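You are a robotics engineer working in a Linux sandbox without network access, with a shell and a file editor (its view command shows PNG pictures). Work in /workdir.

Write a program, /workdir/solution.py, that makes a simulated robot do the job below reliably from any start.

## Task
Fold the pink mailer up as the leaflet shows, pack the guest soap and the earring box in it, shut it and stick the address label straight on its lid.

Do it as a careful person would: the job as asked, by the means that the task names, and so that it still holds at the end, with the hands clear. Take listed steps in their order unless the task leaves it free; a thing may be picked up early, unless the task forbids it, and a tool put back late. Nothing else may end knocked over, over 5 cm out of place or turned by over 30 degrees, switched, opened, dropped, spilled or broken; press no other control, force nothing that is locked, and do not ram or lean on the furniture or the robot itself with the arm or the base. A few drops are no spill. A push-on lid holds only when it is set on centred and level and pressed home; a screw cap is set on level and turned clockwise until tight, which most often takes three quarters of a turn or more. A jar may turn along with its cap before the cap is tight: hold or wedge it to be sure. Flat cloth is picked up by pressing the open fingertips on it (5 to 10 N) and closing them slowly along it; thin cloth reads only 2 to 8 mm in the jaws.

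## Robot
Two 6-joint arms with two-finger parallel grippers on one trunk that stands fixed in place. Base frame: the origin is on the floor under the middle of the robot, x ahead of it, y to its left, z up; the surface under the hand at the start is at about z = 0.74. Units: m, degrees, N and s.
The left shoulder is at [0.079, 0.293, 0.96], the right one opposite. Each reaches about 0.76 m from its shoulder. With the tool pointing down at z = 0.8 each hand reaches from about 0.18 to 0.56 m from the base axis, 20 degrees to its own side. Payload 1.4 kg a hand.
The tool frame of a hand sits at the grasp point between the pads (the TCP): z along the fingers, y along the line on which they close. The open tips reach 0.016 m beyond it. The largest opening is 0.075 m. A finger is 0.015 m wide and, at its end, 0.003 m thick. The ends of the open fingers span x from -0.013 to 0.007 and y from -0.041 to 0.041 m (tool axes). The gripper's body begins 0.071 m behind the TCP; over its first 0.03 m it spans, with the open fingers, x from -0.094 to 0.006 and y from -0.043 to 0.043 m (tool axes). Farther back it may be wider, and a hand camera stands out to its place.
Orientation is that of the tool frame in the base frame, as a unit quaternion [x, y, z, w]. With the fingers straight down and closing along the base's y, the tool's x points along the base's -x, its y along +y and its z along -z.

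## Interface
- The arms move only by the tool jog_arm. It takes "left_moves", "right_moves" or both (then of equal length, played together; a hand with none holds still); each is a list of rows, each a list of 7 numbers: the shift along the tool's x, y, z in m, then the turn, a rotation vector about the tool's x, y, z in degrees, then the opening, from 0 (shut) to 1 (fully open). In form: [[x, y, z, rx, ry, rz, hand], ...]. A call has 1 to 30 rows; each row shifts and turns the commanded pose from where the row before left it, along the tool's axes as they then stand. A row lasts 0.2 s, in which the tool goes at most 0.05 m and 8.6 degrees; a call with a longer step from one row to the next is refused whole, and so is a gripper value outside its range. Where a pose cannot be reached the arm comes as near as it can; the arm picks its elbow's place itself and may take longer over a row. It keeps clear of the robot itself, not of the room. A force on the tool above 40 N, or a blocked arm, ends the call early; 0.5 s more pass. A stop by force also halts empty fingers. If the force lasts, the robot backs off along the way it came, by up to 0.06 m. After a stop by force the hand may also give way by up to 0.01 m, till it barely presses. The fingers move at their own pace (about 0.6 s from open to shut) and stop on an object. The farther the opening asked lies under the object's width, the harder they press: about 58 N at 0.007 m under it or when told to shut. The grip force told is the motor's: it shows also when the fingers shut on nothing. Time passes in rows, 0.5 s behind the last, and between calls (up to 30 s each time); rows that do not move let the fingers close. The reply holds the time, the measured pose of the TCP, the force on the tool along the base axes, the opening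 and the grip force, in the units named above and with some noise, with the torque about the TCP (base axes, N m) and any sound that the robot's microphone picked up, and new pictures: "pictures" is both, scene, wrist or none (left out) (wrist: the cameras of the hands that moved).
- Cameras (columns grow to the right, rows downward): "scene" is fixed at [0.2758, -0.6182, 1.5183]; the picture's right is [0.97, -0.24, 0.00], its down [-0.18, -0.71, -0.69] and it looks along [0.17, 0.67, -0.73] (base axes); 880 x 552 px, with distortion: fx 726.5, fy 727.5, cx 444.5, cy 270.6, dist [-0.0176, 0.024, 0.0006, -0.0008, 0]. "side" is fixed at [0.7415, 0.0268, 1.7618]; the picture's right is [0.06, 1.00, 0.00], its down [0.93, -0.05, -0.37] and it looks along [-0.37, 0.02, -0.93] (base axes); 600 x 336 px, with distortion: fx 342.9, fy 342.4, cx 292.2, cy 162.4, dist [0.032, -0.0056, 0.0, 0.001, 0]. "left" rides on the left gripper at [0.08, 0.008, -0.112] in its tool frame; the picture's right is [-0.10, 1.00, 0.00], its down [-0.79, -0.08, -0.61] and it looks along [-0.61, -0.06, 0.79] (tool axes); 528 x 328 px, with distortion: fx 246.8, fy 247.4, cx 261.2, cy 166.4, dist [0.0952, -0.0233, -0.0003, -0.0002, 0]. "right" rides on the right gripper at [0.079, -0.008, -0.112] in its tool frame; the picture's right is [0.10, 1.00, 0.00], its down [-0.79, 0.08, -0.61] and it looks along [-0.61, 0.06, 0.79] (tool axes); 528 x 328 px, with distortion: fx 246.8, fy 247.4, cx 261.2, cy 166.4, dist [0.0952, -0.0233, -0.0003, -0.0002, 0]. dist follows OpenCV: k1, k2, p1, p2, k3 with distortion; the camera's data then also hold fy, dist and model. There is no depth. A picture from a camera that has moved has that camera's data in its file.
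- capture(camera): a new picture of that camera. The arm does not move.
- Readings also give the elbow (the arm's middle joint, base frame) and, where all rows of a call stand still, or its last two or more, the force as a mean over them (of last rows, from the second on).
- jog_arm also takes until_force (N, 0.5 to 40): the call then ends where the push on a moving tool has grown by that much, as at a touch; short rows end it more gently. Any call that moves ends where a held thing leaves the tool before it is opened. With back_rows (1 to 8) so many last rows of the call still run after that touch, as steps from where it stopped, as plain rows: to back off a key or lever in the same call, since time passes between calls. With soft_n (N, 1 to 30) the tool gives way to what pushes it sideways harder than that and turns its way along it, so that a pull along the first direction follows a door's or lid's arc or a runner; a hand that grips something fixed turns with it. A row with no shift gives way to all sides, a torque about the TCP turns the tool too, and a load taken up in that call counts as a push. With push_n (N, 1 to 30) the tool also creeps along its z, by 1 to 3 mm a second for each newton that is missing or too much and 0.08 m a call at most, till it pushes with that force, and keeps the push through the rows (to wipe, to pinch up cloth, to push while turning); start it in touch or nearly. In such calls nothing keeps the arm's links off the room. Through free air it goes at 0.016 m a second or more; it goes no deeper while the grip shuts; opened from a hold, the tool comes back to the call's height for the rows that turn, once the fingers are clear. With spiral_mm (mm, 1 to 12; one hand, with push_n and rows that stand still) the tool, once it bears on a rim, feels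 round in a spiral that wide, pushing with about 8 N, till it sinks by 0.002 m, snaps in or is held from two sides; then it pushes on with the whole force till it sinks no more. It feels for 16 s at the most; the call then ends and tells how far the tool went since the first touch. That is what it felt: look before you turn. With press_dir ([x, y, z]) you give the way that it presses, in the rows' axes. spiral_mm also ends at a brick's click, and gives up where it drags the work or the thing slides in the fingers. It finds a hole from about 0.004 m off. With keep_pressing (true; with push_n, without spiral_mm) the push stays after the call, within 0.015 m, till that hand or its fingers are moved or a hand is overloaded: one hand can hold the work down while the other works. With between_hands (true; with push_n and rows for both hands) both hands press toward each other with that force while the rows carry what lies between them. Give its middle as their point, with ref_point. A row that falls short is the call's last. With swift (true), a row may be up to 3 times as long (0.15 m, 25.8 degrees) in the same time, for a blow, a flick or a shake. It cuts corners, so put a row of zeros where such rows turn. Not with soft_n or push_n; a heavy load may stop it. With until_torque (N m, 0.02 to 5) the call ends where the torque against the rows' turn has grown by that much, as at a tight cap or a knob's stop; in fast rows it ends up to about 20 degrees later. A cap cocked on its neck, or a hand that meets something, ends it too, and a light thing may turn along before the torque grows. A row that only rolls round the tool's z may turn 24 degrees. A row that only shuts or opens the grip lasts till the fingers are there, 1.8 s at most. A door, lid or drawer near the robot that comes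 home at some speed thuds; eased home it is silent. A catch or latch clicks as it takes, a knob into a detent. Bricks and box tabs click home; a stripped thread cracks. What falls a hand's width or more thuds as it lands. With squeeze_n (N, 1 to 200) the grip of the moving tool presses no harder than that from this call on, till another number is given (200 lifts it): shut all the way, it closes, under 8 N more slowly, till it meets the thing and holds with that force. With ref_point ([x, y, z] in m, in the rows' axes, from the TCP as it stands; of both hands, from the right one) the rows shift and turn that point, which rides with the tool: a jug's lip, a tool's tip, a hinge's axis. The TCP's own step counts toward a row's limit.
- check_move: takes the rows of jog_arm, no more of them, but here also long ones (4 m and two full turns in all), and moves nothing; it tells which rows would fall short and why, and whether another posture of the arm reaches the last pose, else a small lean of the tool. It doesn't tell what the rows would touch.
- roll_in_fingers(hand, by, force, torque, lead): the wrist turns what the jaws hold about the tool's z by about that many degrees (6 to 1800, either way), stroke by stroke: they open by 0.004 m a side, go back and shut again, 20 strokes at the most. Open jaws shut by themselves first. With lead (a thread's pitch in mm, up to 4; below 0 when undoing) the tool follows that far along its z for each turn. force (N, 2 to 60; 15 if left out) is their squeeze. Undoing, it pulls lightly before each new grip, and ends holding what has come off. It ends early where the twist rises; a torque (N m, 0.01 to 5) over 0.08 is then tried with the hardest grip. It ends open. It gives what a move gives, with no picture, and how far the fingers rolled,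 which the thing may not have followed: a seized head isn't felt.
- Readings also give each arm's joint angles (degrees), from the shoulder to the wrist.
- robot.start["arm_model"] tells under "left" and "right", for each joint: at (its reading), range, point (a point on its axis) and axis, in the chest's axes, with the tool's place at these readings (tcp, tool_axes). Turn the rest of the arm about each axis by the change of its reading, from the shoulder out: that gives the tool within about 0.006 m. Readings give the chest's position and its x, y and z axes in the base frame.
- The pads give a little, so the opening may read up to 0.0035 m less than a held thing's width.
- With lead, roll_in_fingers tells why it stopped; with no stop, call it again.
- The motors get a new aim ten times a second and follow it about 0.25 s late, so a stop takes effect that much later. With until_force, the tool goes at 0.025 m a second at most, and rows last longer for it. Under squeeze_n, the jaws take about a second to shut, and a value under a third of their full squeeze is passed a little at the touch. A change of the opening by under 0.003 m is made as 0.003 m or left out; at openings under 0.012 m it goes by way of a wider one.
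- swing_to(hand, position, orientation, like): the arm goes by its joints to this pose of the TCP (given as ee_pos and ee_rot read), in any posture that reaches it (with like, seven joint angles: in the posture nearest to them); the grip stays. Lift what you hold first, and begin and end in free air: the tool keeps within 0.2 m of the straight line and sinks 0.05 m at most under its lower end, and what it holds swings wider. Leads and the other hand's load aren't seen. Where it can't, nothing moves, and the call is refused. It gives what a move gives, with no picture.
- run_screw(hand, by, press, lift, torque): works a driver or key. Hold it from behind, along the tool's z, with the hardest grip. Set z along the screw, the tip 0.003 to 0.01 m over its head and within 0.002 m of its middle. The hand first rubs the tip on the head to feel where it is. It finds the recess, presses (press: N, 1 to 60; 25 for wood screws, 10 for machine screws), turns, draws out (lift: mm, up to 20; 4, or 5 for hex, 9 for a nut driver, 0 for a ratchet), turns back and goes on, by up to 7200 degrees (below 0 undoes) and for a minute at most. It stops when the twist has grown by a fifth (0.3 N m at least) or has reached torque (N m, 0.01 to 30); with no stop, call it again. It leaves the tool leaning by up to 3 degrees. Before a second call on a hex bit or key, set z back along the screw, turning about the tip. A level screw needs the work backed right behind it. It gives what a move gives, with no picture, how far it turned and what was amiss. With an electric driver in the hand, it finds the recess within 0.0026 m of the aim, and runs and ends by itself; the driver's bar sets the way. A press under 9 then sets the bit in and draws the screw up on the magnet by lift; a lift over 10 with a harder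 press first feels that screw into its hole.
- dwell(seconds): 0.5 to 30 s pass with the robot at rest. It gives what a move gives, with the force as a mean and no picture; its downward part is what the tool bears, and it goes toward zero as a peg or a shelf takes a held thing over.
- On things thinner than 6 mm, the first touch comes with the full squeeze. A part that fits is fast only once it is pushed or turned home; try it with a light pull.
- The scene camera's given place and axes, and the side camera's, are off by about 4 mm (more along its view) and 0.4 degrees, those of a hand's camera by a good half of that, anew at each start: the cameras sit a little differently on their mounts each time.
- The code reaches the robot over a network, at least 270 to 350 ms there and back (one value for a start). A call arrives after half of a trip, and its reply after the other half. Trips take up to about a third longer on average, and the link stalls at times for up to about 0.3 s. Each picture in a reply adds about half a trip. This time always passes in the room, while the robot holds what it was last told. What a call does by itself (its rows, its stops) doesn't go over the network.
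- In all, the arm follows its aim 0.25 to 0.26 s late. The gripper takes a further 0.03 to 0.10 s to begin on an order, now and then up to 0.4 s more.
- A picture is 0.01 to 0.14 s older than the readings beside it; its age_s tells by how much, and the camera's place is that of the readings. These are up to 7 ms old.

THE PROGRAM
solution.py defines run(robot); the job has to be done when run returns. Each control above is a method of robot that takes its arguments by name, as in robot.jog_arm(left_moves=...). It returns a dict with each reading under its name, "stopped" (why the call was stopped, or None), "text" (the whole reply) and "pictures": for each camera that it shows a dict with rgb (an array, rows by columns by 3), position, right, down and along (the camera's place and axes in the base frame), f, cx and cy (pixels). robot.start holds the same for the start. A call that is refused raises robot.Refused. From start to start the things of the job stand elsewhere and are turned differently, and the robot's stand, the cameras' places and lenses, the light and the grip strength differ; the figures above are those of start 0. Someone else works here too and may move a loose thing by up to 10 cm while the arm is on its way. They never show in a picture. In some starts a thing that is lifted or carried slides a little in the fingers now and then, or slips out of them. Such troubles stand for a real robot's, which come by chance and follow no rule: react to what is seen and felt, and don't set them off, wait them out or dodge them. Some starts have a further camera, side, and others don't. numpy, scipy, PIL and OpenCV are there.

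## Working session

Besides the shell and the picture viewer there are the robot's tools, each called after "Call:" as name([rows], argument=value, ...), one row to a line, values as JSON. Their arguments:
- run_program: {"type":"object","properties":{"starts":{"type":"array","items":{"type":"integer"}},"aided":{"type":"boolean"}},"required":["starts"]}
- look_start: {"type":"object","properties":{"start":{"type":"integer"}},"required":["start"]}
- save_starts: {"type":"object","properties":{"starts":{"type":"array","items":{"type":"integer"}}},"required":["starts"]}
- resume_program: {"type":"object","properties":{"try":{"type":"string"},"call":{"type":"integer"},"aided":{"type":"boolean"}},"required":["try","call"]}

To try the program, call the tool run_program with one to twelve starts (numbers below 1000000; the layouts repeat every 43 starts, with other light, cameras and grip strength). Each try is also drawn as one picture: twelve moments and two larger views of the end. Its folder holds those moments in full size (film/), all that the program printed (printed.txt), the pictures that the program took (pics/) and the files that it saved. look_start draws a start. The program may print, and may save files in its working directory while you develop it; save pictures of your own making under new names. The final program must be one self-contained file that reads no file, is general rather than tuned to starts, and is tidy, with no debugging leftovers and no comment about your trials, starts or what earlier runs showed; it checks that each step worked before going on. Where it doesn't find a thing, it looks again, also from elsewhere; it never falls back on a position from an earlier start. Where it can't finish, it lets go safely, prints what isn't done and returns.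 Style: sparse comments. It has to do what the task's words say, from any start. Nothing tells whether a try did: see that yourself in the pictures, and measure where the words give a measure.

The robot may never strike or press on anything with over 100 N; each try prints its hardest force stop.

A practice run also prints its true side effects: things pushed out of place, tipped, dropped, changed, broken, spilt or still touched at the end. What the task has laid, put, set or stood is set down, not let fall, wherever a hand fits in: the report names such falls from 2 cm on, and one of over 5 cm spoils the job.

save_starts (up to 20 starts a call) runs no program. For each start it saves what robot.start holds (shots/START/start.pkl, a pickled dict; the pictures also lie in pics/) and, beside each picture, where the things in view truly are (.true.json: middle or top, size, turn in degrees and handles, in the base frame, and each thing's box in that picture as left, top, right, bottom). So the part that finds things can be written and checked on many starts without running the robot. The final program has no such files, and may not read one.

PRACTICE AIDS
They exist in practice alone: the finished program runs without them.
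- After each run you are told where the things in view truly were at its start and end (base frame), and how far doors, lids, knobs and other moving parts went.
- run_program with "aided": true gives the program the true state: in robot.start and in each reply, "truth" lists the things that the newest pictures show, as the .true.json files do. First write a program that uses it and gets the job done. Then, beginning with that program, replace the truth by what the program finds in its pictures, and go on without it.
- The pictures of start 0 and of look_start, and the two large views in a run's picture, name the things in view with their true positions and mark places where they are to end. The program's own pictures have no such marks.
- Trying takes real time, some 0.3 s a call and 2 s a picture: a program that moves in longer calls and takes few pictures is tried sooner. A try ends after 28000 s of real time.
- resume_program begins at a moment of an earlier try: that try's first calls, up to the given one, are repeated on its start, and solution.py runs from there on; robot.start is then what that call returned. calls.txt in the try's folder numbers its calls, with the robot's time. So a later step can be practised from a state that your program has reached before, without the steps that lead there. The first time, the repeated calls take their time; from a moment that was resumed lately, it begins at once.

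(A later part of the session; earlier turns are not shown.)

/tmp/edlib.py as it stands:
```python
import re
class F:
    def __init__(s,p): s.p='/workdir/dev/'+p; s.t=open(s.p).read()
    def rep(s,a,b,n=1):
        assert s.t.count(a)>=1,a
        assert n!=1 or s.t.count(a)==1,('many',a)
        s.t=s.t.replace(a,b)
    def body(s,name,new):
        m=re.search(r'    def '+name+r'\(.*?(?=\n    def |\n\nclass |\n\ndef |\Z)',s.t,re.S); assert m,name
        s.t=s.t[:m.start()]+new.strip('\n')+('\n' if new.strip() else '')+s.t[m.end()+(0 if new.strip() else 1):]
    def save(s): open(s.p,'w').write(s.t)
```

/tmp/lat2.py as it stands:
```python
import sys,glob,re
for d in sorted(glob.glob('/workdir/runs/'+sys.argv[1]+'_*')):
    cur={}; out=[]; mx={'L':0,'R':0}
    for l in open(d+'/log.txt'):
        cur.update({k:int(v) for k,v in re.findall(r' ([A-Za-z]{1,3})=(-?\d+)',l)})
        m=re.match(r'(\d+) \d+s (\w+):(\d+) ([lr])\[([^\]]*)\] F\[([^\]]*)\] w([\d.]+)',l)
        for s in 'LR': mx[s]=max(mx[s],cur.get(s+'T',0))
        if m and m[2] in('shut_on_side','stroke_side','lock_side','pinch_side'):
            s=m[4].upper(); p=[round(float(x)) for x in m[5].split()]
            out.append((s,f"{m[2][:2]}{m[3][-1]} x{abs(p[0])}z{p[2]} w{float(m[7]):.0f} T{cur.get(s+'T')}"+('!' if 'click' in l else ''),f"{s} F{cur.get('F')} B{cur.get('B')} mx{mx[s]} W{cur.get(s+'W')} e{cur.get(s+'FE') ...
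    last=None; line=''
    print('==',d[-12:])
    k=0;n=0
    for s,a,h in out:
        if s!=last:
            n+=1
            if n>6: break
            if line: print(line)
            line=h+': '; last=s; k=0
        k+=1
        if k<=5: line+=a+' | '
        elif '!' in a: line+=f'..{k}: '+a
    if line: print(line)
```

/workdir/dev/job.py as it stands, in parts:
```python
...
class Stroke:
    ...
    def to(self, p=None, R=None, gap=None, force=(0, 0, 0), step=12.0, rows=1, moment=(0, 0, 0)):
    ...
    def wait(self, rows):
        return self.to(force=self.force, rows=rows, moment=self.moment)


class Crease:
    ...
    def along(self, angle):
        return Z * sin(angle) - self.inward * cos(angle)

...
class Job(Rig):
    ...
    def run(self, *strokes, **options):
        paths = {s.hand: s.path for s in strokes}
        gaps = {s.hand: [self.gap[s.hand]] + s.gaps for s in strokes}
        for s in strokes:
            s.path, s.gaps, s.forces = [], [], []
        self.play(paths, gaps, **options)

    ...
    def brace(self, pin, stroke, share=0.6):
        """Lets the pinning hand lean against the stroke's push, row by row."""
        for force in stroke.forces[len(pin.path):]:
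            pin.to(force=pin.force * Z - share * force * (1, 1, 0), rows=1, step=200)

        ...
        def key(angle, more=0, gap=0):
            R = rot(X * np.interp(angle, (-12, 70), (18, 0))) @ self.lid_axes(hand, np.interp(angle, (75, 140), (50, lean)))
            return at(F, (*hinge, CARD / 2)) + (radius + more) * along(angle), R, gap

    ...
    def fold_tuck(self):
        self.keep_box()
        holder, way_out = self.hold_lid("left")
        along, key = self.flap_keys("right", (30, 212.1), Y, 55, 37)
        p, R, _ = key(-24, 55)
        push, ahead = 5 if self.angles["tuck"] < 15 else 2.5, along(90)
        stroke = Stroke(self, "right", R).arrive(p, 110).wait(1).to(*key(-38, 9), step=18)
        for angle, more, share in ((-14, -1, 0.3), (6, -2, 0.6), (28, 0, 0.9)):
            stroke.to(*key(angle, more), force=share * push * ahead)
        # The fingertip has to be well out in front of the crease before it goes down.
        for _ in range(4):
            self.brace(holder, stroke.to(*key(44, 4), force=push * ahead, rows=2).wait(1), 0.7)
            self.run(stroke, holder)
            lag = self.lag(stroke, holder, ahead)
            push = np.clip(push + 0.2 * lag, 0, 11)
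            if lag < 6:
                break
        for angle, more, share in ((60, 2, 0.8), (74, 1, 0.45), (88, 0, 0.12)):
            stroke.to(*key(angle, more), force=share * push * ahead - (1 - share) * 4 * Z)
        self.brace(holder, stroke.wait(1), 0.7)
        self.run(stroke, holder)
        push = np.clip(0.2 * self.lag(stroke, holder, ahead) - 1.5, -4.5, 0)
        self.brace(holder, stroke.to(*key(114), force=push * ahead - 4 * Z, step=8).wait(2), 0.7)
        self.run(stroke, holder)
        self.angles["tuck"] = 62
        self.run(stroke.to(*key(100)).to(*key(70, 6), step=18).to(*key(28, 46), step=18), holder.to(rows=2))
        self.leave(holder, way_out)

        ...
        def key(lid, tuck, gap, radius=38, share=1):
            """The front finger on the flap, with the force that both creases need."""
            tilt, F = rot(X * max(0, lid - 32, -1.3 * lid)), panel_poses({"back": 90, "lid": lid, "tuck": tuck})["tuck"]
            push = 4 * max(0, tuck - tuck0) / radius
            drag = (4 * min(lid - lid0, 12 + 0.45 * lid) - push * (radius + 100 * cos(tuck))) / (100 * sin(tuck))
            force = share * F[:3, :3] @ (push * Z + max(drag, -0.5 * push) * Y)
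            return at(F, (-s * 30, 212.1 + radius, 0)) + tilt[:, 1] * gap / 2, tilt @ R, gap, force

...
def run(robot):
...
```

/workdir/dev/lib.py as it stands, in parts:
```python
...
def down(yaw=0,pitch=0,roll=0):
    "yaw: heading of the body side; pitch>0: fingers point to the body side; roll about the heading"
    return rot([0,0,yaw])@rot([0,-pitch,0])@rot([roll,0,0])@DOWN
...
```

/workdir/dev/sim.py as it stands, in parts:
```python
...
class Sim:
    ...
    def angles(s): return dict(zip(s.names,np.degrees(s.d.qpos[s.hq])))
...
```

```bash
cd /workdir; python3 - <<'E'
import sys; sys.path.insert(0,'/tmp')
from edlib import *
f=F('job.py')
f.rep('''        push, ahead = 5 if self.angles["tuck"] < 15 else 2.5, along(90)
''','''        first, ahead = np.interp(self.angles["tuck"], (12, 32), (7, 3)), along(90)
''')
f.rep('''            stroke.to(*key(angle, more), force=share * push * ahead)
        # The fingertip has to be well out in front of the crease before it goes down.
        for _ in range(4):
            self.brace(holder, stroke.to(*key(44, 4), force=push * ahead, rows=2).wait(1), 0.7)
            self.run(stroke, holder)
            lag = self.lag(stroke, holder, ahead)
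            push = np.clip(push + 0.2 * lag, 0, 11)
            if lag < 6:
                break
        for angle, more, share in ((60, 2, 0.8), (74, 1, 0.45), (88, 0, 0.12)):
            stroke.to(*key(angle, more), force=share * push * ahead - (1 - share) * 4 * Z)
''','''            stroke.to(*key(angle, more), force=share * first * ahead)
        # If the push is too light for the crease, the fingertip slides down the flap and lags behind.
        for push in first + np.array((0, 1.5, 3)):
            stroke.to(*key(44, 4), force=push * ahead, rows=2).wait(2)
            for angle, more, share in ((54, 2, 0.88), (67, 1, 0.55)):
                stroke.to(*key(angle, more), force=share * push * ahead - (1 - share) * 4 * Z)
            self.brace(holder, stroke.wait(1), 0.7)
            self.run(stroke, holder)
            if self.lag(stroke, holder, ahead) < 12:
                break
        for angle, share in ((78, 0.3), (88, 0.08)):
            stroke.to(*key(angle), force=share * push * ahead - (1 - share) * 4 * Z)
''')
f.save()
E
cp dev/job.py dev/job_ctx23a.py; python3 dev/show.py 060_start188 | cut -c1-210 | sed -n 40,150p
```

```text
37 97s seek:1167 l[-495 364 198] F[-1 -2 -3] w0 M(6,-9,-2)  | find box 0.16 [-445  246  -41]
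38 98s seek:1166 l[-496 364 198] F[-1 -2 -1] w0 M(6,-9,-2) 
39 100s seek:1167 l[-419 202 201] F[1 3 1] w0 M(6,-9,-2)  | find box 0.60 [-400  191    9]
40 102s seek:1166 l[-419 202 201] F[2 4 1] w0 M(6,-9,-2) 
41 104s seek:1167 l[-533 134 202] F[0 3 1] w0 M(6,-9,-2)  | find box 0.59 [-6 -2 -1]
42 105s seek:1166 l[-533 135 202] F[1 3 2] w0 M(6,-9,-2) 
43 107s seek:1167 l[-374 45 200] F[2 2 2] w0 M(6,-9,-2)  | find box 0.63 [-2  2 -1]
44 109s seek:1166 l[-374 45 200] F[2 2 2] w0 M(6,-9,-2) 
45 111s seek:1167 l[-294 277 200] F[-4 -7 -4] w0 M(6,-9,-2)  | find box 0.51 [-420  349   14]
46 112s seek:1166 l[-294 276 200] F[-4 -6 -3] w0 M(6,-9,-2) 
47 115s seek:1167 l[-474 407 202] F[-1 -9 -3] w0 M(6,-9,-2)  | find box 0.13 [ 14 390 -31]
48 116s seek:1166 l[-474 407 202] F[-1 -8 -2] w0 M(6,-9,-2) 
49 118s seek:1167 l[-496 299 198] F[0 -2 -3] w0 M(6,-9,-2)  | find box 0.37 [-427  218    9]
50 119s seek:1166 l[-496 299 199] F[0 -2 -2] w0 M(6,-9,-2) 
51 122s seek:1167 l[-288 113 200] F[4 4 2] w0 M(6,-9,-2)  | find box 0.50 [-419  330   18]
52 127s take:902 l[-370 25 45] F[0 0 2] w75 M(6,-9,-2)  | find box 0.61 [1 0 0]
53 129s take:914 l[-368 23 8] F[-1 1 2] w75 M(6,-9,-2) 
54 133s take:916 l[-368 23 8] F[0 1 1] w49 M(6,-9,-2) 
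55 135s bear:925 l[-367 23 37] F[0 1 -3] w49 M(6,-9,-2) box(-374,29,37,-36,t0) 
56 139s bear:925 l[-351 333 9] F[-4 -7 0] w49 M(6,-9,-2) box(-354,326,11,43,t1) 
57 142s put:933 l[-350 331 8] F[2 5 -1] w59 M(6,-9,-2) box(-354,325,9,43,t0) 
58 143s park:953 l[-350 332 50] F[0 1 -3] w59 M(6,-9,-2) 
59 148s retreat:298 r[163 -123 168] F[-1 0 -1] w0 M(6,-9,-2)  | seeF 0.93 0.0s [-2  1  0]
60 152s slide:1061 l[-189 -5 2] F[-1 0 4] w0 r[181 -1 7] F[-2 -2 18] w0 M(5,-9,-2) 
61 156s watch:248 l[-186 1 1] F[2 -4 8] w0 r[187 0 6] F[4 4 7] w0 M(32,-7,5)  | see 1.04 0.0s [-3  0  0]
62 158s watch:248 l[-186 -1 2] F[5 2 9] w0 r[183 -2 6] F[5 -2 8] w0 M(37,-7,4)  | see 0.99 0.0s [-3  0  0]
63 161s slide:1080 l[-211 28 14] F[1 -1 -2] w0 r[155 -11 19] F[0 0 -2] w0 M(9,-2,-2) 
64 164s retreat:298 M(9,-2,-2)  | seeF 0.94 0.0s [0 1 0]
65 168s slide:1061 l[-186 -6 2] F[-1 -2 9] w0 r[184 -6 6] F[-1 -1 10] w0 M(6,-3,-2) 
66 170s watch:248 l[-185 -1 2] F[1 -6 10] w0 r[190 -1 6] F[4 1 11] w0 M(19,0,0)  | see 0.99 0.0s [-3  1  0]
67 172s slide:1080 l[-193 4 13] F[1 1 -3] w0 r[181 -8 18] F[0 1 -4] w0 M(10,-1,-2) 
68 175s retreat:298 M(10,-1,-2)  | seeF 0.94 0.0s [-1  1  0]
## arrange 175s [401.5  -1.5] -88 [400.  10.]
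69 180s watch:248 l[-45 76 0] F[-1 -3 20] w0 r[200 -45 168] F[-1 2 -1] w0 M(7,-2,-2)  | see 0.90 0.0s [-2 -3  0]
70 184s catch:334 r[107 75 8] F[-1 4 15] w75 M(8,2,-2) 
71 188s fold_back_ear:391 l[-44 79 1] F[0 2 16] w0 r[87 74 54] F[3 6 9] w35 M(8,2,-2) RBE=70
72 190s fold_back_ear:393 l[-45 80 1] F[0 -1 15] w0 r[41 74 18] F[1 4 11] w25 M(8,2,-2) RBE=172
73 192s let_up:373 l[-46 80 0] F[0 -2 16] w0 r[104 78 77] F[-1 3 -1] w25 M(8,2,-2) RBE=91
74 196s retreat:298 M(6,0,-1)  | seeF 0.93 0.1s [0 1 0]
75 201s watch:248 l[-200 -30 166] F[-1 -2 -2] w0 r[46 76 8] F[2 -3 22] w0 M(7,-2,-1)  | see 0.87 0.0s [1 3 0]
76 205s catch:334 l[-107 75 -1] F[-1 -3 8] w75 M(6,-4,-2) 
77 209s fold_back_ear:391 l[-85 76 46] F[-2 5 9] w35 r[44 72 8] F[1 -2 21] w0 M(6,-4,-2) LBE=74
78 211s fold_back_ear:393 l[-42 73 8] F[-5 -4 8] w26 r[44 71 8] F[2 -2 21] w0 M(6,-4,-2) LBE=172
79 214s let_up:373 l[-103 78 66] F[1 2 -2] w26 r[44 71 8] F[1 -2 21] w0 M(6,-4,-2) LBE=91
80 218s retreat:298 M(7,-5,-3)  | seeF 0.94 0.1s [0 1 0]
81 223s take_back_ear:504 r[89 84 36] F[-1 1 3] w2 M(8,-2,-1) 
82 225s watch:248 r[93 85 36] F[5 -7 4] w2 M(15,-1,-1)  | see 0.86 0.0s [-2  7  1]
84 232s crease_back:403 r[92 37 40] F[1 -1 5] w2 M(7,-13,-1) B=51
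85 234s crease_back:403 r[91 34 40] F[1 2 3] w2 M(7,-12,-1) B=58
86 240s crease_back:406 r[89 50 98] F[0 0 -2] w37 M(4,6,-2,t24) B=24
87 244s retreat:298 M(4,6,-2,t24)  | seeF 0.99 0.3s [-1  1 -1]
88 249s watch:248 l[-201 -34 165] F[0 -3 -1] w0 r[24 85 11] F[2 1 17] w0 M(8,3,-1,t24)  | see 0.97 0.0s [-3  7  0]
89 253s fold_front:428 l[-37 -37 25] F[-1 -2 1] w75 M(10,-3,-2,t24) LW=2 RW=2
90 257s watch:248 r[28 25 9] F[3 0 23] w0 M(-3,26,-17) F=10 | see 0.73 0.5s [-1  2  1]
94 262s fold_front:438 l[-36 1 59] F[0 -4 1] w30 r[40 12 6] F[2 3 20] w0 M(5,18,-15) B=22 F=2 LW=0 RW=0 | see 0.59 0.1s [ 4 -1  2]
TROUBLE the front wall did not come up ['fold_front:443']
97 267s retreat:298 M(10,2,-4) RBE=89 | seeF 0.88 0.9s [-1  1  0]
98 273s watch:248 l[-168 -118 162] F[0 3 -1] w0 r[25 88 10] F[2 3 17] w0 M(8,6,-2,t22) L=18 RW=4 T=5 | see 0.59 0.0s [-5  6  0] L:0/18
99 277s fold_front:428 l[-36 -41 26] F[0 -4 1] w75 M(12,2,-2,t22) LW=2
100 281s watch:248 r[30 18 8] F[0 0 22] w0 M(11,-1,-3) B=24 F=42 L=6 RW=1 | see 0.52 0.4s [-1  4  1] L:0/6
104 286s fold_front:438 l[-37 -14 53] F[-1 -7 2] w30 r[30 18 6] F[0 3 19] w0 M(7,4,-4) F=117 LW=0 | see 0.65 0.1s [0 4 0] B:28/23 L:0/6
107 289s fold_front:446 l[-36 -3 35] F[0 -9 11] w24 r[28 18 8] F[3 -1 17] w0 M(8,1,-3) F=145 LFE=-22 RFE=-22
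108 291s fold_front:447 l[-37 -2 33] F[-1 -4 10] w24 M(8,1,-3) F=147 LFE=-29 RFE=-29
109 320s fold_front:451 l[-38 -1 33] F[-1 -5 9] w24 r[28 18 8] F[0 1 17] w0 M(8,1,-3) F=149 LFE=-35 RFE=-35
110 322s let_up:373 l[-36 -68 84] F[0 4 -1] w24 r[28 18 8] F[0 0 18] w0 M(8,1,-3) F=89 LFE=-18 RFE=-18
111 326s retreat:298 l[-157 -129 162] F[0 -1 -2] w0 M(12,2,-2,t13)  | seeF 0.88 0.5s [-1  2 -1]
112 332s take_back_ear:504 r[90 75 45] F[-5 5 5] w2 M(12,3,-1,t14) RW=3
113 335s watch:248 r[90 80 46] F[5 -5 7] w2 M(9,2,-3,t12) RBE=91 | see 0.85 0.0s [-2  8  1] L:0/6
115 338s square:527 r[89 61 97] F[-1 2 -2] w35 M(8,-4,-3,t23) RW=1
116 342s retreat:298 M(8,-4,-3,t23)  | seeF 0.94 0.2s [1 2 0]
117 347s watch:248 l[-200 -43 161] F[0 4 0] w0 r[55 -38 8] F[2 -1 18] w0 M(5,-4,-3) B=22 F=84 | see 0.87 0.0s [0 1 0]
118 355s fold_front_ear:492 l[-54 -46 27] F[-2 2 0] w8 M(9,3,-5) F=87 LFE=172
119 358s fold_front_ear:496 l[-111 -50 79] F[0 1 -4] w52 M(9,3,-5) F=81 LFE=94
120 361s retreat:298 M(8,3,-7,t22)  | seeF 0.89 0.5s [1 0 0]
121 366s watch:248 l[-46 14 1] F[0 -1 18] w0 r[203 -10 172] F[-1 2 0] w0 M(5,0,-2)  | see 0.76 0.0s [ 0 -1  0] L:0/5
122 374s fold_front_ear:492 r[57 -46 35] F[2 1 0] w8 M(7,0,-2) F=89 RFE=172
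123 378s fold_front_ear:496 r[113 -49 88] F[0 1 -2] w54 M(7,0,-2) F=78 RFE=93
124 381s retreat:298 M(6,3,-2,t22)  | seeF 0.88 0.4s [0 0 0]
125 387s take_back_ear:504 r[88 83 41] F[4 -7 2] w2 M(8,4,-2,t22) 
126 389s watch:248 r[86 89 41] F[-1 6 10] w2 M(4,9,-3,t20) RW=4 | see 0.80 0.0s [1 9 1] L:0/5
128 392s watch:248 r[89 77 42] F[4 -7 0] w2 M(6,0,-3,t19) RBE=89 RW=1 | see 0.86 0.0s [0 7 1] L:0/5
130 395s square:527 r[90 64 93] F[0 1 -2] w35 M(7,-3,-3,t21) 
131 399s retreat:298 M(7,-3,-3,t21)  | seeF 0.85 0.2s [0 1 0]
132 404s watch:248 l[-197 -42 166] F[1 3 1] w0 r[28 82 10] F[-2 3 16] w0 M(6,3,-2,t21)  | see 0.80 0.0s [0 5 1] L:0/5
133 411s crease_side:470 l[-80 17 150] F[-2 -3 -1] w75 M(7,-2,-3,t22) LI=6 LT=7 LW=75 RW=4
134 413s crease_side:472 l[-172 20 153] F[0 -5 -1] w75 M(7,-2,-3,t22) LI=1 LT=1
135 417s retreat:298 M(8,-2,-3,t22) LW=34 RW=1 | seeF 0.88 0.2s [-1  1  0]
136 422s watch:248 l[-25 81 0] F[2 4 13] w0 r[203 -36 171] F[0 3 1] w0 M(7,3,-2,t22) T=1 | see 0.81 0.0s [-1 -1  0] L:0/5
137 430s crease_side:470 r[80 18 157] F[4 -4 -2] w75 M(7,5,-2,t22) RI=6 RT=7 RW=74
138 432s crease_side:472 r[174 20 159] F[0 -1 -3] w75 M(7,5,-2,t23) RI=1 RT=1
139 436s retreat:298 M(7,5,-2,t23) RW=34 | seeF 0.94 0.2s [-1  0  0]
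## make_creases 436s [396.4  10.9] -91
140 441s take_back_ear:504 l[-88 82 30] F[-4 -7 1] w2 M(9,3,-2,t23) 
141 448s watch:248 l[-87 44 45] F[-1 -2 7] w2 M(9,-1,-2) B=53
142 450s watch:248 l[-87 43 45] F[-2 -2 7] w2 M(9,-1,-2) B=55 | see 0.70 0.1s [ 0  0 -1] L:0/5
144 455s take_back_ear:504 r[89 49 55] F[1 -3 3] w2 M(6,0,-1) 
145 458s raise_back:556 l[-87 32 96] F[2 2 -2] w36 M(6,0,-1) 
146 463s watch:248 l[-177 -78 194] F[0 -3 -2] w0 r[92 20 39] F[2 -2 8] w2 M(5,-1,-2) B=86 L=3 | see 0.87 0.2s [1 0 0]
147 467s watch:248 r[92 14 36] F[0 3 17] w2 M(5,-1,-3,t1) B=93 | see 0.86 0.0s [ 2 -2  1] L:9/4
149 472s trim_front:571 l[-36 -60 44] F[-2 -5 4] w0 M(5,3,-4,t1) 
150 474s watch:248 l[-73 -79 103] F[3 2 -2] w0 M(5,3,-4,t1)  | see 0.83 0.0s [ 3 -1  0]
152 478s trim_front:571 l[-35 -59 45] F[-3 -8 3] w0 M(4,3,-4,t1) RBE=87 RW=32
153 480s watch:248 l[-74 -80 103] F[3 2 -1] w0 M(4,3,-4,t1)  | see 0.85 0.0s [ 3 -1  1]
155 484s trim_front:571 l[-37 -57 45] F[-2 -11 3] w0 M(5,4,-3,t1) RFE=91 RW=27
156 486s watch:248 l[-72 -80 102] F[2 3 -1] w0 M(4,2,-2,t1)  | see 0.87 0.0s [ 3 -1  0]
158 489s watch:248 r[94 21 39] F[1 0 7] w2 M(3,-1,-2) B=85 | see 0.85 0.0s [4 0 0] B:81/85 L:9/4
160 495s roll_side:582 l[-193 19 54] F[0 0 4] w0 M(2,-0,-1) LW=38
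161 499s roll_side:586 l[-80 21 61] F[-1 -2 4] w70 M(2,-0,-1) LBE=99 LI=13 LT=58 LW=91
162 502s roll_side:589 l[-78 28 33] F[-2 0 5] w34 M(3,0,-1) LBE=92 LI=76 LT=70
163 504s watch:248 l[-82 25 30] F[1 2 0] w25 M(4,-1,-1) LFE=92 LI=90 LT=68 | see 1.18 0.1s [3 1 0] LT:84/68
165 508s shut_on_side:612 l[-90 22 27] F[1 4 6] w8 M(4,-1,-1) LBE=90 LFE=90 LI=112
```

View /workdir/runs/060_start188/film.png

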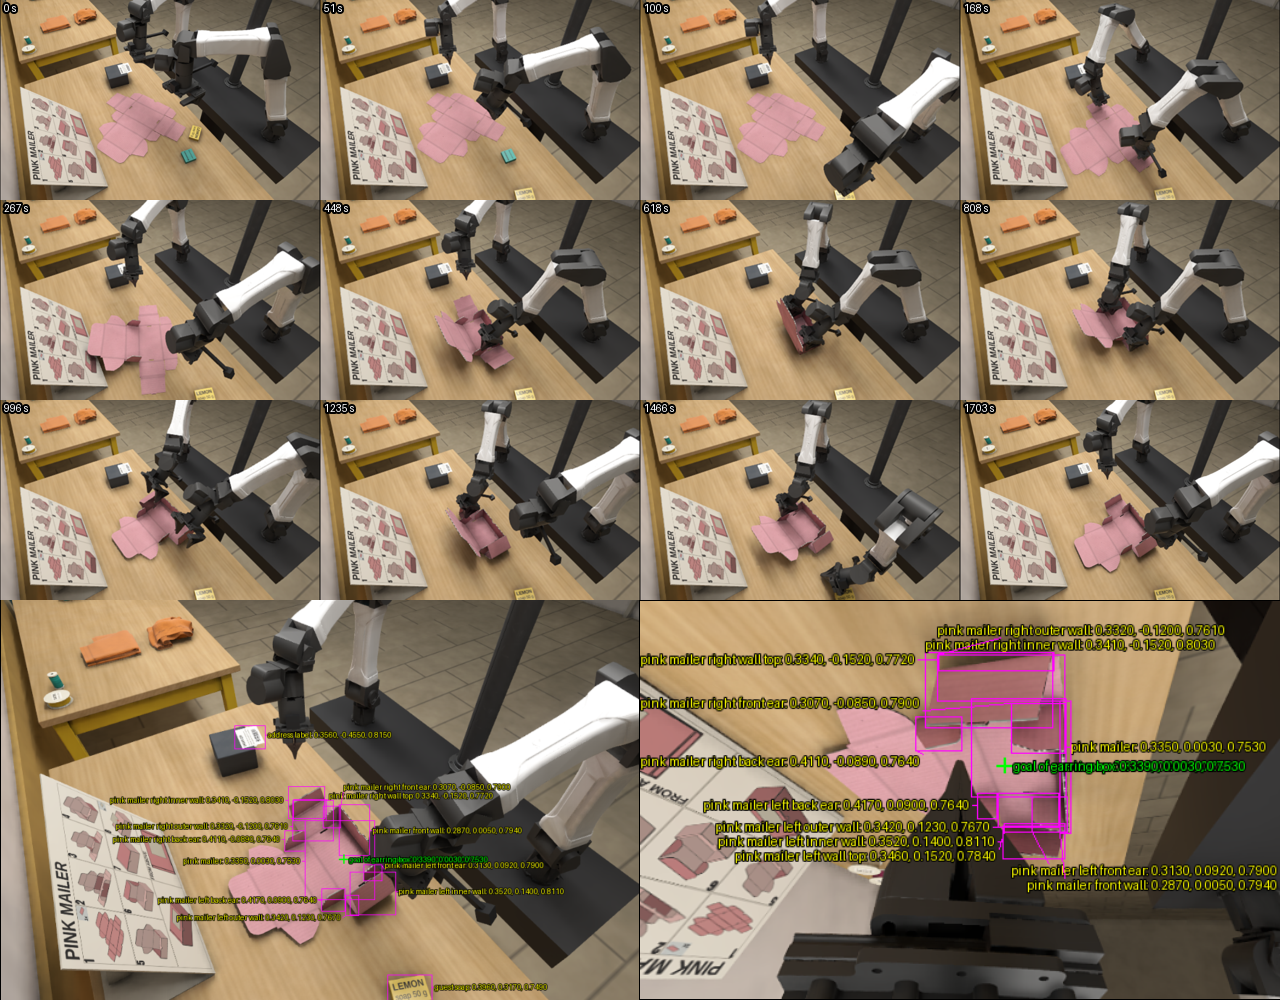

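```bash
cd /workdir; python3 dev/show.py 060_start188 165-300 | cut -c1-200
```

```text
== 060_start188

165 508s shut_on_side:612 l[-90 22 27] F[1 4 6] w8 M(4,-1,-1) LBE=90 LFE=90 LI=112
166 510s stroke_side:620 l[-90 24 29] F[-1 -1 1] w9 M(4,-1,-1) LI=114 LT=66
167 512s stroke_side:624 l[-90 22 24] F[-2 -2 15] w9 M(4,-1,-1) 
168 514s stroke_side:624 l[-90 22 18] F[-2 -1 16] w9 M(4,-1,-1) 
169 516s stroke_side:626 l[-91 24 20] F[-2 1 4] w8 M(4,-1,-1,t1) 
170 518s first_side:655 r[94 21 38] F[-1 0 10] w2 M(4,-1,-1,t1) 
171 520s relock_side:639 l[-85 21 24] F[2 3 -2] w21 M(4,-2,-1) LI=106 LT=60 LW=89
172 523s shut_on_side:612 l[-90 18 22] F[1 2 4] w8 M(5,-2,0) LI=117 LT=62
173 525s stroke_side:620 l[-90 19 24] F[0 0 0] w9 M(5,-2,0) 
174 527s stroke_side:624 l[-90 17 20] F[-2 -5 15] w9 M(6,-3,0) 
175 529s stroke_side:624 l[-90 16 13] F[-2 -2 16] w9 M(6,-3,0) LT=64
176 531s stroke_side:626 l[-89 18 16] F[1 5 3] w8 M(6,-3,0) 
177 533s first_side:655 r[93 19 37] F[-1 2 11] w2 M(6,-3,0) 
178 536s relock_side:639 l[-84 17 34] F[1 1 -4] w21 M(6,-3,0) LI=106 LT=56
179 539s shut_on_side:612 l[-90 16 33] F[-1 0 0] w8 M(6,-3,0) LI=119 LT=61
180 541s stroke_side:620 l[-90 17 34] F[0 -1 0] w8 M(6,-3,0) 
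181 544s stroke_side:624 l[-91 13 28] F[-3 -4 17] w12 M(6,-3,0) LI=115 LT=65
182 546s stroke_side:624 l[-91 13 22] F[-2 -3 18] w12 M(6,-3,0) 
183 548s stroke_side:626 l[-91 15 26] F[3 3 3] w8 M(5,-4,0) LI=120 LT=60
184 549s first_side:655 r[94 19 38] F[0 -3 6] w2 M(5,-4,0) RWg=-2
185 552s relock_side:639 l[-86 19 26] F[-2 -3 2] w21 M(5,-3,-1) LI=108 LT=57
186 555s shut_on_side:612 l[-89 17 24] F[-1 -1 7] w8 M(6,-3,-1) LI=118 LT=61
187 557s stroke_side:620 l[-89 19 26] F[-2 -2 1] w8 M(6,-3,-1) 
188 559s stroke_side:624 l[-91 18 22] F[-5 -12 27] w8 M(6,-3,-1) 
189 561s stroke_side:624 l[-93 16 16] F[-4 -13 36] w8 M(6,-3,-1) 
190 563s stroke_side:626 l[-91 19 23] F[-1 -6 17] w8 M(6,-3,-1) 
191 564s first_side:655 r[94 15 36] F[-2 3 7] w2 M(6,-3,-1) 
192 568s relock_side:639 l[-86 18 25] F[1 1 1] w21 M(6,-3,-1) LI=108 LT=58
193 570s shut_on_side:612 l[-90 17 22] F[2 3 5] w8 M(6,-3,-1) LI=119 LT=61
194 572s stroke_side:620 l[-89 18 24] F[-2 -1 0] w9 M(6,-3,-1) 
195 574s stroke_side:624 l[-89 16 20] F[-1 -2 16] w9 M(6,-3,-1) 
196 576s stroke_side:624 l[-90 15 14] F[-1 -1 17] w9 M(6,-3,-1) LI=117
197 578s stroke_side:626 l[-88 16 16] F[3 4 3] w8 M(6,-4,-1) 
198 581s let_go:644 r[91 5 113] F[1 0 -2] w30 M(6,-4,-1) B=89 LT=63 | see 0.91 0.1s [ 2  4 -1] LI:94/117 LT:84/63 RBE:95/87 B:84/89 L:9/4
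201 586s roll_side:582 r[203 18 43] F[1 0 3] w0 M(4,-3,-1) F=81
202 591s roll_side:586 r[83 22 67] F[2 1 4] w70 M(4,-4,-1) RBE=90 RI=12 RT=51 RW=90
203 595s roll_side:589 r[76 26 37] F[0 0 2] w35 M(3,-4,-1) RI=74 RT=71
204 597s watch:248 r[82 23 34] F[-2 0 0] w25 M(3,-4,-1) RI=88
205 597s look:939 M(3,-4,-1) RFE=89 | see 0.93 0.1s [ 3 12 -1] LI:94/117 RT:84/71 LT:84/63
206 600s shut_on_side:612 r[90 16 31] F[-3 -2 10] w8 M(3,-11,-1) RI=111 RT=69
207 602s stroke_side:620 r[90 18 32] F[1 -4 2] w9 M(3,-11,-1) 
208 605s stroke_side:624 r[90 17 27] F[1 -3 16] w9 M(3,-11,-1) 
209 607s stroke_side:624 r[92 17 20] F[-1 -2 16] w9 M(3,-11,-1) 
210 609s stroke_side:626 r[90 18 22] F[-5 4 7] w8 M(3,-11,-1) 
211 611s relock_side:639 r[86 18 30] F[0 0 -3] w21 M(3,-12,-1) RI=106 RT=63
212 614s shut_on_side:612 r[90 16 28] F[-5 5 5] w8 M(3,-12,-1) RI=114 RT=66
213 616s stroke_side:620 r[88 17 30] F[-1 1 0] w9 M(3,-13,-1) 
214 618s stroke_side:624 r[90 16 27] F[1 -2 14] w9 M(3,-13,-1) 
215 620s stroke_side:624 r[92 16 20] F[-2 -1 16] w9 M(3,-13,-1) RI=112 RT=68
216 622s stroke_side:626 r[90 17 21] F[-5 6 7] w8 M(3,-13,-1) 
217 625s relock_side:639 l[-86 18 22] F[0 0 -4] w21 M(5,-11,-2) LI=109 LT=58
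218 628s shut_on_side:612 l[-91 14 19] F[4 4 2] w8 M(5,-13,-1) LI=119 LT=61
219 630s stroke_side:620 l[-90 15 21] F[0 0 1] w9 M(5,-13,-1) 
220 632s stroke_side:624 l[-89 13 16] F[-4 -5 15] w9 M(5,-13,-1) 
221 634s stroke_side:624 l[-90 12 11] F[-3 -2 17] w9 M(5,-13,-1) LI=117 LT=63
222 636s stroke_side:626 l[-89 13 13] F[4 6 4] w8 M(5,-13,-1) 
223 639s relock_side:639 r[88 18 39] F[-2 3 -2] w21 M(5,-14,-1) RI=104 RT=61
224 643s shut_on_side:612 r[92 17 39] F[-1 1 1] w8 M(5,-14,-2) RI=116 RT=64
225 645s stroke_side:620 r[92 17 40] F[0 -2 0] w8 M(5,-14,-2) 
226 647s stroke_side:624 r[94 16 35] F[3 -5 18] w12 M(4,-14,-1) RI=111 RT=69
227 649s stroke_side:624 r[96 16 29] F[2 -1 22] w12 M(4,-14,-1) 
228 651s stroke_side:626 r[93 16 32] F[-5 0 7] w8 M(5,-15,-1) RI=119 RT=61
229 654s relock_side:639 l[-84 18 34] F[0 0 -3] w21 M(5,-15,-1,t1) LI=107 LT=56
230 657s shut_on_side:612 l[-89 16 33] F[1 1 -1] w8 M(5,-16,-1,t1) LI=120 LT=60
231 659s stroke_side:620 l[-89 16 34] F[3 4 0] w8 M(5,-16,-1,t1) 
232 662s stroke_side:624 l[-88 13 26] F[-3 -1 13] w11 M(6,-16,-1) LI=114 LT=66
233 664s stroke_side:624 l[-89 12 22] F[-2 -3 22] w12 M(6,-16,-1) 
234 666s stroke_side:626 l[-88 14 26] F[3 7 5] w8 M(7,-15,-1) LI=120 LT=60
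235 669s relock_side:639 r[87 18 32] F[3 -2 3] w21 M(6,-17,-1) RI=106 RT=58
236 671s shut_on_side:612 r[93 17 29] F[-2 1 10] w8 M(6,-17,-1) RI=117 RT=62
237 673s stroke_side:620 r[93 19 31] F[2 -3 1] w9 M(6,-17,-1) 
238 675s stroke_side:624 r[94 18 26] F[2 -4 15] w9 M(6,-17,-1) 
239 678s stroke_side:624 r[94 17 18] F[-1 2 13] w9 M(6,-17,-1) RI=115 RT=65
240 680s stroke_side:626 r[94 18 19] F[-5 3 5] w8 M(6,-17,-1) 
241 683s relock_side:639 l[-84 19 26] F[-1 -3 1] w21 M(6,-17,-1) LI=109 LT=57
242 686s shut_on_side:612 l[-88 16 23] F[-1 -2 5] w8 M(8,-17,-1) LI=119 LT=61
243 688s stroke_side:620 l[-89 18 25] F[1 2 1] w9 M(8,-17,-1) 
244 690s stroke_side:624 l[-89 16 20] F[-2 -4 16] w9 M(8,-17,-1) 
245 692s stroke_side:624 l[-89 16 13] F[0 0 14] w9 M(8,-17,-1) LI=117 LT=63
246 694s stroke_side:626 l[-87 17 14] F[2 2 3] w8 M(8,-17,-1)  | see 0.65 0.1s [ 1 23 -1] RI:94/115 LI:94/117 RT:84/64 LT:84/63
249 699s let_go:644 l[-116 -8 135] F[3 3 0] w70 M(5,-22,-1,t1) B=84 LI=72 LT=38
250 703s let_go:644 r[124 -8 140] F[-3 3 0] w71 M(3,-19,-3) LFE=87 LW=51 RBE=82 RI=70 RT=38 RW=52
251 709s retreat:298 M(3,-19,-3)  | seeF 0.97 1.3s [0 1 0] LI:52/71 LT:56/38 RT:25/38
252 716s take_back_ear:504 l[-88 52 46] F[1 4 1] w2 M(76,5,-2) B=47 L=5 LBE=71 LI=56 LT=26 LW=8
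253 719s watch:248 l[-90 42 46] F[1 8 8] w2 M(77,-3,-2,t7) LI=76 LT=14 LW=-0 | see 0.36 0.5s [-71   2   0] LI:52/76 LBE:88/71 LT:56/14 LW:50/-0 RT:25/37 B:56/40
257 727s take_back_ear:504 r[92 51 52] F[1 -1 0] w0 M(77,-4,-2,t6) B=42 RW=50
258 729s watch:248 l[-88 39 46] F[3 6 2] w2 r[91 53 52] F[3 -6 0] w0 M(79,-11,-3,t6) LI=73 LT=16 | see 0.27 0.2s [-73   7   1] B:56/35 LI:52/72 LBE:88/71 LT:56/17 LW:50/-0
261 733s raise_back:556 l[-88 27 96] F[1 4 -2] w37 M(79,-1,2,t44) B=44 LI=66 LT=25 LW=13
262 738s watch:248 l[-181 -72 195] F[0 3 0] w0 r[104 4 31] F[0 2 0] w0 M(79,-15,2,t16)  | see 0.40 1.3s [-72  19  -4] B:86/28 RT:25/37 LBE:88/71 LW:50/13 R:0/16
265 743s watch:248 r[106 0 29] F[0 0 -1] w0 M(79,-15,2,t15)  | see 0.25 0.2s [-72  19  -4] B:86/29 RT:25/37 LBE:88/71 LW:50/13 R:0/15
269 748s trim_front:571 l[-36 -51 49] F[-2 -2 0] w0 M(79,-15,2,t15) 
270 751s watch:248 l[-74 -78 104] F[4 2 -1] w0 M(79,-15,2,t15)  | see 0.19 0.2s [-72  19  -4] B:86/29 LI:52/66 RT:25/37 LT:56/25 LW:50/13 R:0/15
274 756s trim_front:571 l[-35 -48 51] F[-2 -2 2] w0 M(79,-15,2,t15) 
275 758s watch:248 l[-72 -80 103] F[2 2 -2] w0 M(79,-15,2,t15)  | see 0.22 0.3s [-72  19  -4] B:86/29 LI:52/66 RT:25/37 LT:56/25 LW:50/13 R:0/15
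279 764s trim_front:571 l[-33 -43 55] F[-1 -3 2] w0 M(79,-15,2,t14) 
280 766s watch:248 l[-73 -80 103] F[3 2 -2] w0 M(79,-15,2,t14)  | see 0.20 0.2s [-72  19  -4] B:86/30 LI:52/66 RT:25/37 LT:56/25 LW:50/13 R:0/14
284 770s watch:248 r[114 -14 26] F[2 -4 2] w0 M(79,-15,2,t14)  | see 0.16 0.3s [-72  19  -4] LI:52/66 B:80/30 RT:25/37 LT:56/25 LW:50/13 R:0/14
288 777s roll_side:582 l[-180 17 74] F[-1 0 2] w0 M(79,-15,2,t14) 
289 781s roll_side:586 l[-83 18 55] F[-2 -2 3] w70 M(79,-15,2,t14) 
290 785s roll_side:589 l[-78 21 26] F[-3 -2 3] w35 M(86,-11,-1) LI=64 LT=27
291 787s watch:248 l[-85 18 23] F[0 -1 -2] w25 M(84,13,12) F=74 LI=58 LT=25 LW=10 | see 0.40 0.4s [-78   4 -14] F:81/74 LI:94/58 LT:84/25 LW:89/10 LBE:88/71 RT:25/37
295 792s shut_on_side:612 l[-96 3 12] F[3 2 1] w2 M(68,-42,-2,t3) LI=65 LT=27 LW=-0
296 794s stroke_side:620 l[-91 13 19] F[2 2 0] w3 M(74,-34,-3,t2) LI=58 LW=6 RW=48
297 796s stroke_side:624 l[-94 6 10] F[-1 -3 4] w3 M(71,-38,-2,t3) LI=68 LT=23 LW=-0
298 798s stroke_side:624 l[-95 5 4] F[-1 -6 15] w3 M(71,-38,-2) LI=91 LT=-0
299 800s stroke_side:626 l[-93 3 6] F[0 5 6] w2 M(71,-38,-2) LI=89
300 802s first_side:655 r[115 -16 25] F[1 -2 0] w0 M(71,-38,-2) 
```

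```bash
cd /workdir; python3 /tmp/lat2.py 060 2>&1 | cut -c1-230 | head -40; for d in runs/05[7-9]_* runs/060_*; do echo -n "$d: "; grep -oE "^[0-9]+ [0-9]+s [a-z_]+:|see 0\.[0-4][0-9]" $d/log.txt | grep -B1 see | grep -v '^--' | paste - - | awk '{printf "%s:%s ",$1,$5}' | cut -c1-200; echo; done | awk 'NF>1'
```

```text
== 060_start184
L F87 B86 mx99 W89 e90/90: sh2 x84z28 w16 T78 | sh4 x88z28 w9 T70 | st0 x88z30 w9 T70 | st4 x89z24 w9 T83! | st4 x89z18 w9 T84 | 
R F88 B87 mx99 W90 e90/90: sh2 x86z29 w8 T69 | st0 x85z31 w9 T70 | st4 x87z26 w9 T82! | st4 x88z20 w9 T83 | st6 x87z23 w8 T84 | 
== 060_start186
L F86 B85 mx96 W90 e90/90: sh2 x88z29 w9 T69 | st0 x88z31 w9 T69 | st4 x89z25 w9 T82! | st4 x90z20 w9 T82 | st6 x89z22 w9 T83 | 
R F88 B86 mx99 W90 e90/90: sh2 x87z29 w8 T70 | st0 x87z31 w9 T70 | st4 x88z26 w9 T81! | st4 x89z20 w9 T81 | st6 x89z22 w8 T82 | 
== 060_start187
L F86 B86 mx98 W90 e90/90: sh2 x87z29 w8 T69 | st0 x88z31 w9 T69 | st4 x88z25 w9 T81! | st4 x88z20 w9 T82 | st6 x87z22 w8 T82 | 
R F88 B87 mx99 W90 e90/90: sh2 x86z28 w8 T69 | st0 x87z30 w9 T69 | st4 x86z24 w9 T81! | st4 x86z17 w9 T82 | st6 x85z19 w8 T82 | 
== 060_start188
L F78 B85 mx70 W90 e90/90: sh2 x90z27 w8 T68 | st0 x90z29 w9 T66 | st4 x90z24 w9 T66 | st4 x90z18 w9 T66 | st6 x91z20 w8 T66 | 
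R F81 B89 mx71 W90 e90/90: sh2 x90z31 w8 T69 | st0 x90z32 w9 T69 | st4 x90z27 w9 T69 | st4 x92z20 w9 T70 | st6 x90z22 w8 T70 | 
L F81 B89 mx70 W90 e90/90: sh2 x91z19 w8 T61 | st0 x90z21 w9 T61 | st4 x89z16 w9 T61 | st4 x90z11 w9 T63 | st6 x89z13 w8 T63 | 
R F81 B89 mx71 W90 e90/90: sh2 x92z39 w8 T64 | st0 x92z40 w8 T64 | st4 x94z35 w12 T69 | st4 x96z29 w12 T70 | st6 x93z32 w8 T61 | 
L F81 B89 mx70 W90 e90/90: sh2 x89z33 w8 T60 | st0 x89z34 w8 T60 | st4 x88z26 w11 T66 | st4 x89z22 w12 T66 | st6 x88z26 w8 T60 | 
R F81 B89 mx71 W90 e90/90: sh2 x93z29 w8 T62 | st0 x93z31 w9 T62 | st4 x94z26 w9 T63 | st4 x94z18 w9 T65 | st6 x94z19 w8 T64 | 
== 060_start192
L F87 B85 mx95 W90 e90/90: sh2 x90z28 w8 T70 | st0 x90z30 w9 T70 | st4 x88z25 w9 T79 | st4 x91z18 w9 T80! | st6 x91z20 w8 T81 | 
R F88 B86 mx99 W90 e90/90: sh2 x88z26 w9 T70 | st0 x87z28 w9 T71 | st4 x88z22 w9 T82! | st4 x89z15 w9 T82 | st6 x88z16 w9 T83 | 
== 060_start193
L F86 B87 mx98 W90 e90/90: sh2 x86z29 w16 T77 | sh4 x88z29 w13 T72 | st0 x89z30 w9 T69 | st4 x91z27 w9 T70 | st4 x94z22 w9 T72 | ..9: st4 x92z22 w10 T81!
R F88 B87 mx99 W90 e90/90: sh2 x86z26 w9 T70 | st0 x86z28 w9 T71 | st4 x87z23 w10 T82! | st4 x88z16 w10 T82 | st6 x87z17 w9 T83 | 
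== 060_start195
L F87 B88 mx99 W90 e90/90: sh2 x88z26 w8 T70 | st0 x87z28 w9 T70 | st4 x88z22 w9 T81! | st4 x89z17 w9 T82 | st6 x88z18 w8 T82 | 
R F87 B87 mx88 W91 e95/92: sh2 x77z52 w13 T83 | sh4 x78z52 w12 T81 | st0 x77z54 w13 T81 | st4 x79z50 w13 T81 | st4 x80z43 w14 T81 | ..20: st4 x79z41 w10 T81!
== 060_start196
L F87 B87 mx99 W90 e90/90: sh2 x88z29 w8 T69 | st0 x87z31 w9 T69 | st4 x89z25 w9 T80! | st4 x89z19 w9 T81 | st6 x89z21 w8 T81 | 
R F88 B88 mx99 W90 e90/90: sh2 x87z28 w8 T70 | st0 x86z31 w9 T70 | st4 x88z25 w9 T82! | st4 x88z19 w9 T82 | st6 x88z20 w9 T82 | 
== 060_start197
L F88 B88 mx99 W90 e90/90: sh2 x89z29 w8 T70 | st0 x89z31 w9 T70 | st4 x90z26 w9 T80! | st4 x89z18 w9 T80 | st6 x90z20 w8 T80 | 
R F88 B88 mx99 W90 e90/90: sh2 x89z30 w8 T70 | st0 x87z32 w9 T70 | st4 x89z27 w9 T81! | st4 x89z18 w9 T81 | st6 x90z20 w8 T81 | 
== 060_start198
L F87 B87 mx99 W90 e90/90: sh2 x88z25 w8 T70 | st0 x88z27 w9 T70 | st4 x89z23 w9 T80! | st4 x90z15 w9 T81 | st6 x90z17 w8 T82 | 
R F88 B88 mx99 W90 e90/90: sh2 x86z25 w8 T71 | st0 x86z27 w9 T72 | st4 x88z22 w9 T82! | st4 x87z15 w9 T83 | st6 x87z16 w9 T83 | 
== 060_start199
L F87 B88 mx99 W90 e90/90: sh2 x85z29 w16 T77 | sh4 x85z29 w14 T74 | st0 x86z31 w14 T73 | st4 x87z25 w14 T72 | st4 x87z20 w15 T72 | ..9: st4 x89z21 w9 T81!
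R F88 B88 mx99 W90 e90/90: sh2 x87z25 w8 T70 | st0 x87z27 w9 T71 | st4 x88z22 w10 T82! | st4 x89z16 w10 T83 | st6 x88z17 w9 T83 | 
== 060_start200
L F88 B88 mx99 W90 e90/90: sh2 x85z29 w17 T82 | sh4 x85z29 w15 T74 | st0 x85z32 w14 T74 | st4 x86z26 w15 T72 | st4 x88z22 w15 T72 | ..10: st4 x90z14 w9 T82!
R F88 B88 mx99 W90 e90/90: sh2 x86z28 w8 T69 | st0 x86z30 w9 T69 | st4 x88z24 w10 T80! | st4 x88z18 w9 T81 | st6 x87z19 w9 T82 | 
runs/057_start170: 6:23s 8:436s 129:441s 131:444s 133:448s 
runs/057_start171: 6:22s 8:614s see: 
runs/057_start172: 209:0.42 
runs/057_start179: 6:21s 8: 
runs/059_start183: 6:22s 8: 
runs/059_start185: 6:22s 8:164s see:look: see:take_label: 210:648s 212:651s 
runs/059_start186: 6:23s 8: 
runs/059_start187: 6:22s 8:25s 10:799s 253:803s 
runs/059_start189: 6:22s 8:482s 149:486s 151:489s 208:0.42 
runs/059_start190: 11:34s 13:47s 18:51s 31:79s 33:82s 35: 
runs/059_start191: 6:22s 8:25s 10:29s 12: 
runs/059_start192: 126:413s 128: 
runs/059_start193: 6:22s 8:391s see:look: see: 
runs/059_start194: 6:22s 8: 
runs/060_start186: 6:22s 8:437s 143:443s 
runs/060_start187: 6:23s 8: 
runs/060_start188: 16:56s 18:59s 20:64s 22:67s 24:71s 26:75s 28:78s 30:82s 32:86s 34:93s 36:97s 38:100s 40:104s 42:107s 44:111s 46:115s 48:118s 50:122s 256:0.36 260:0.27 264:0.40 268:0.25 273:0.19 278:0.22 283:0.20 287:
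runs/060_start192: 123:384s 125:444s 147:447s 149:451s 196:0.33 
runs/060_start193: 6:22s 8:257s see:look: see: 
runs/060_start195: 6:22s 8:430s see:take: 170:502s 
runs/060_start197: 173:0.42 
runs/060_start198: 6:22s 8: 
runs/060_start199: 6:22s 8: 
runs/060_start200: 199:0.31 
```

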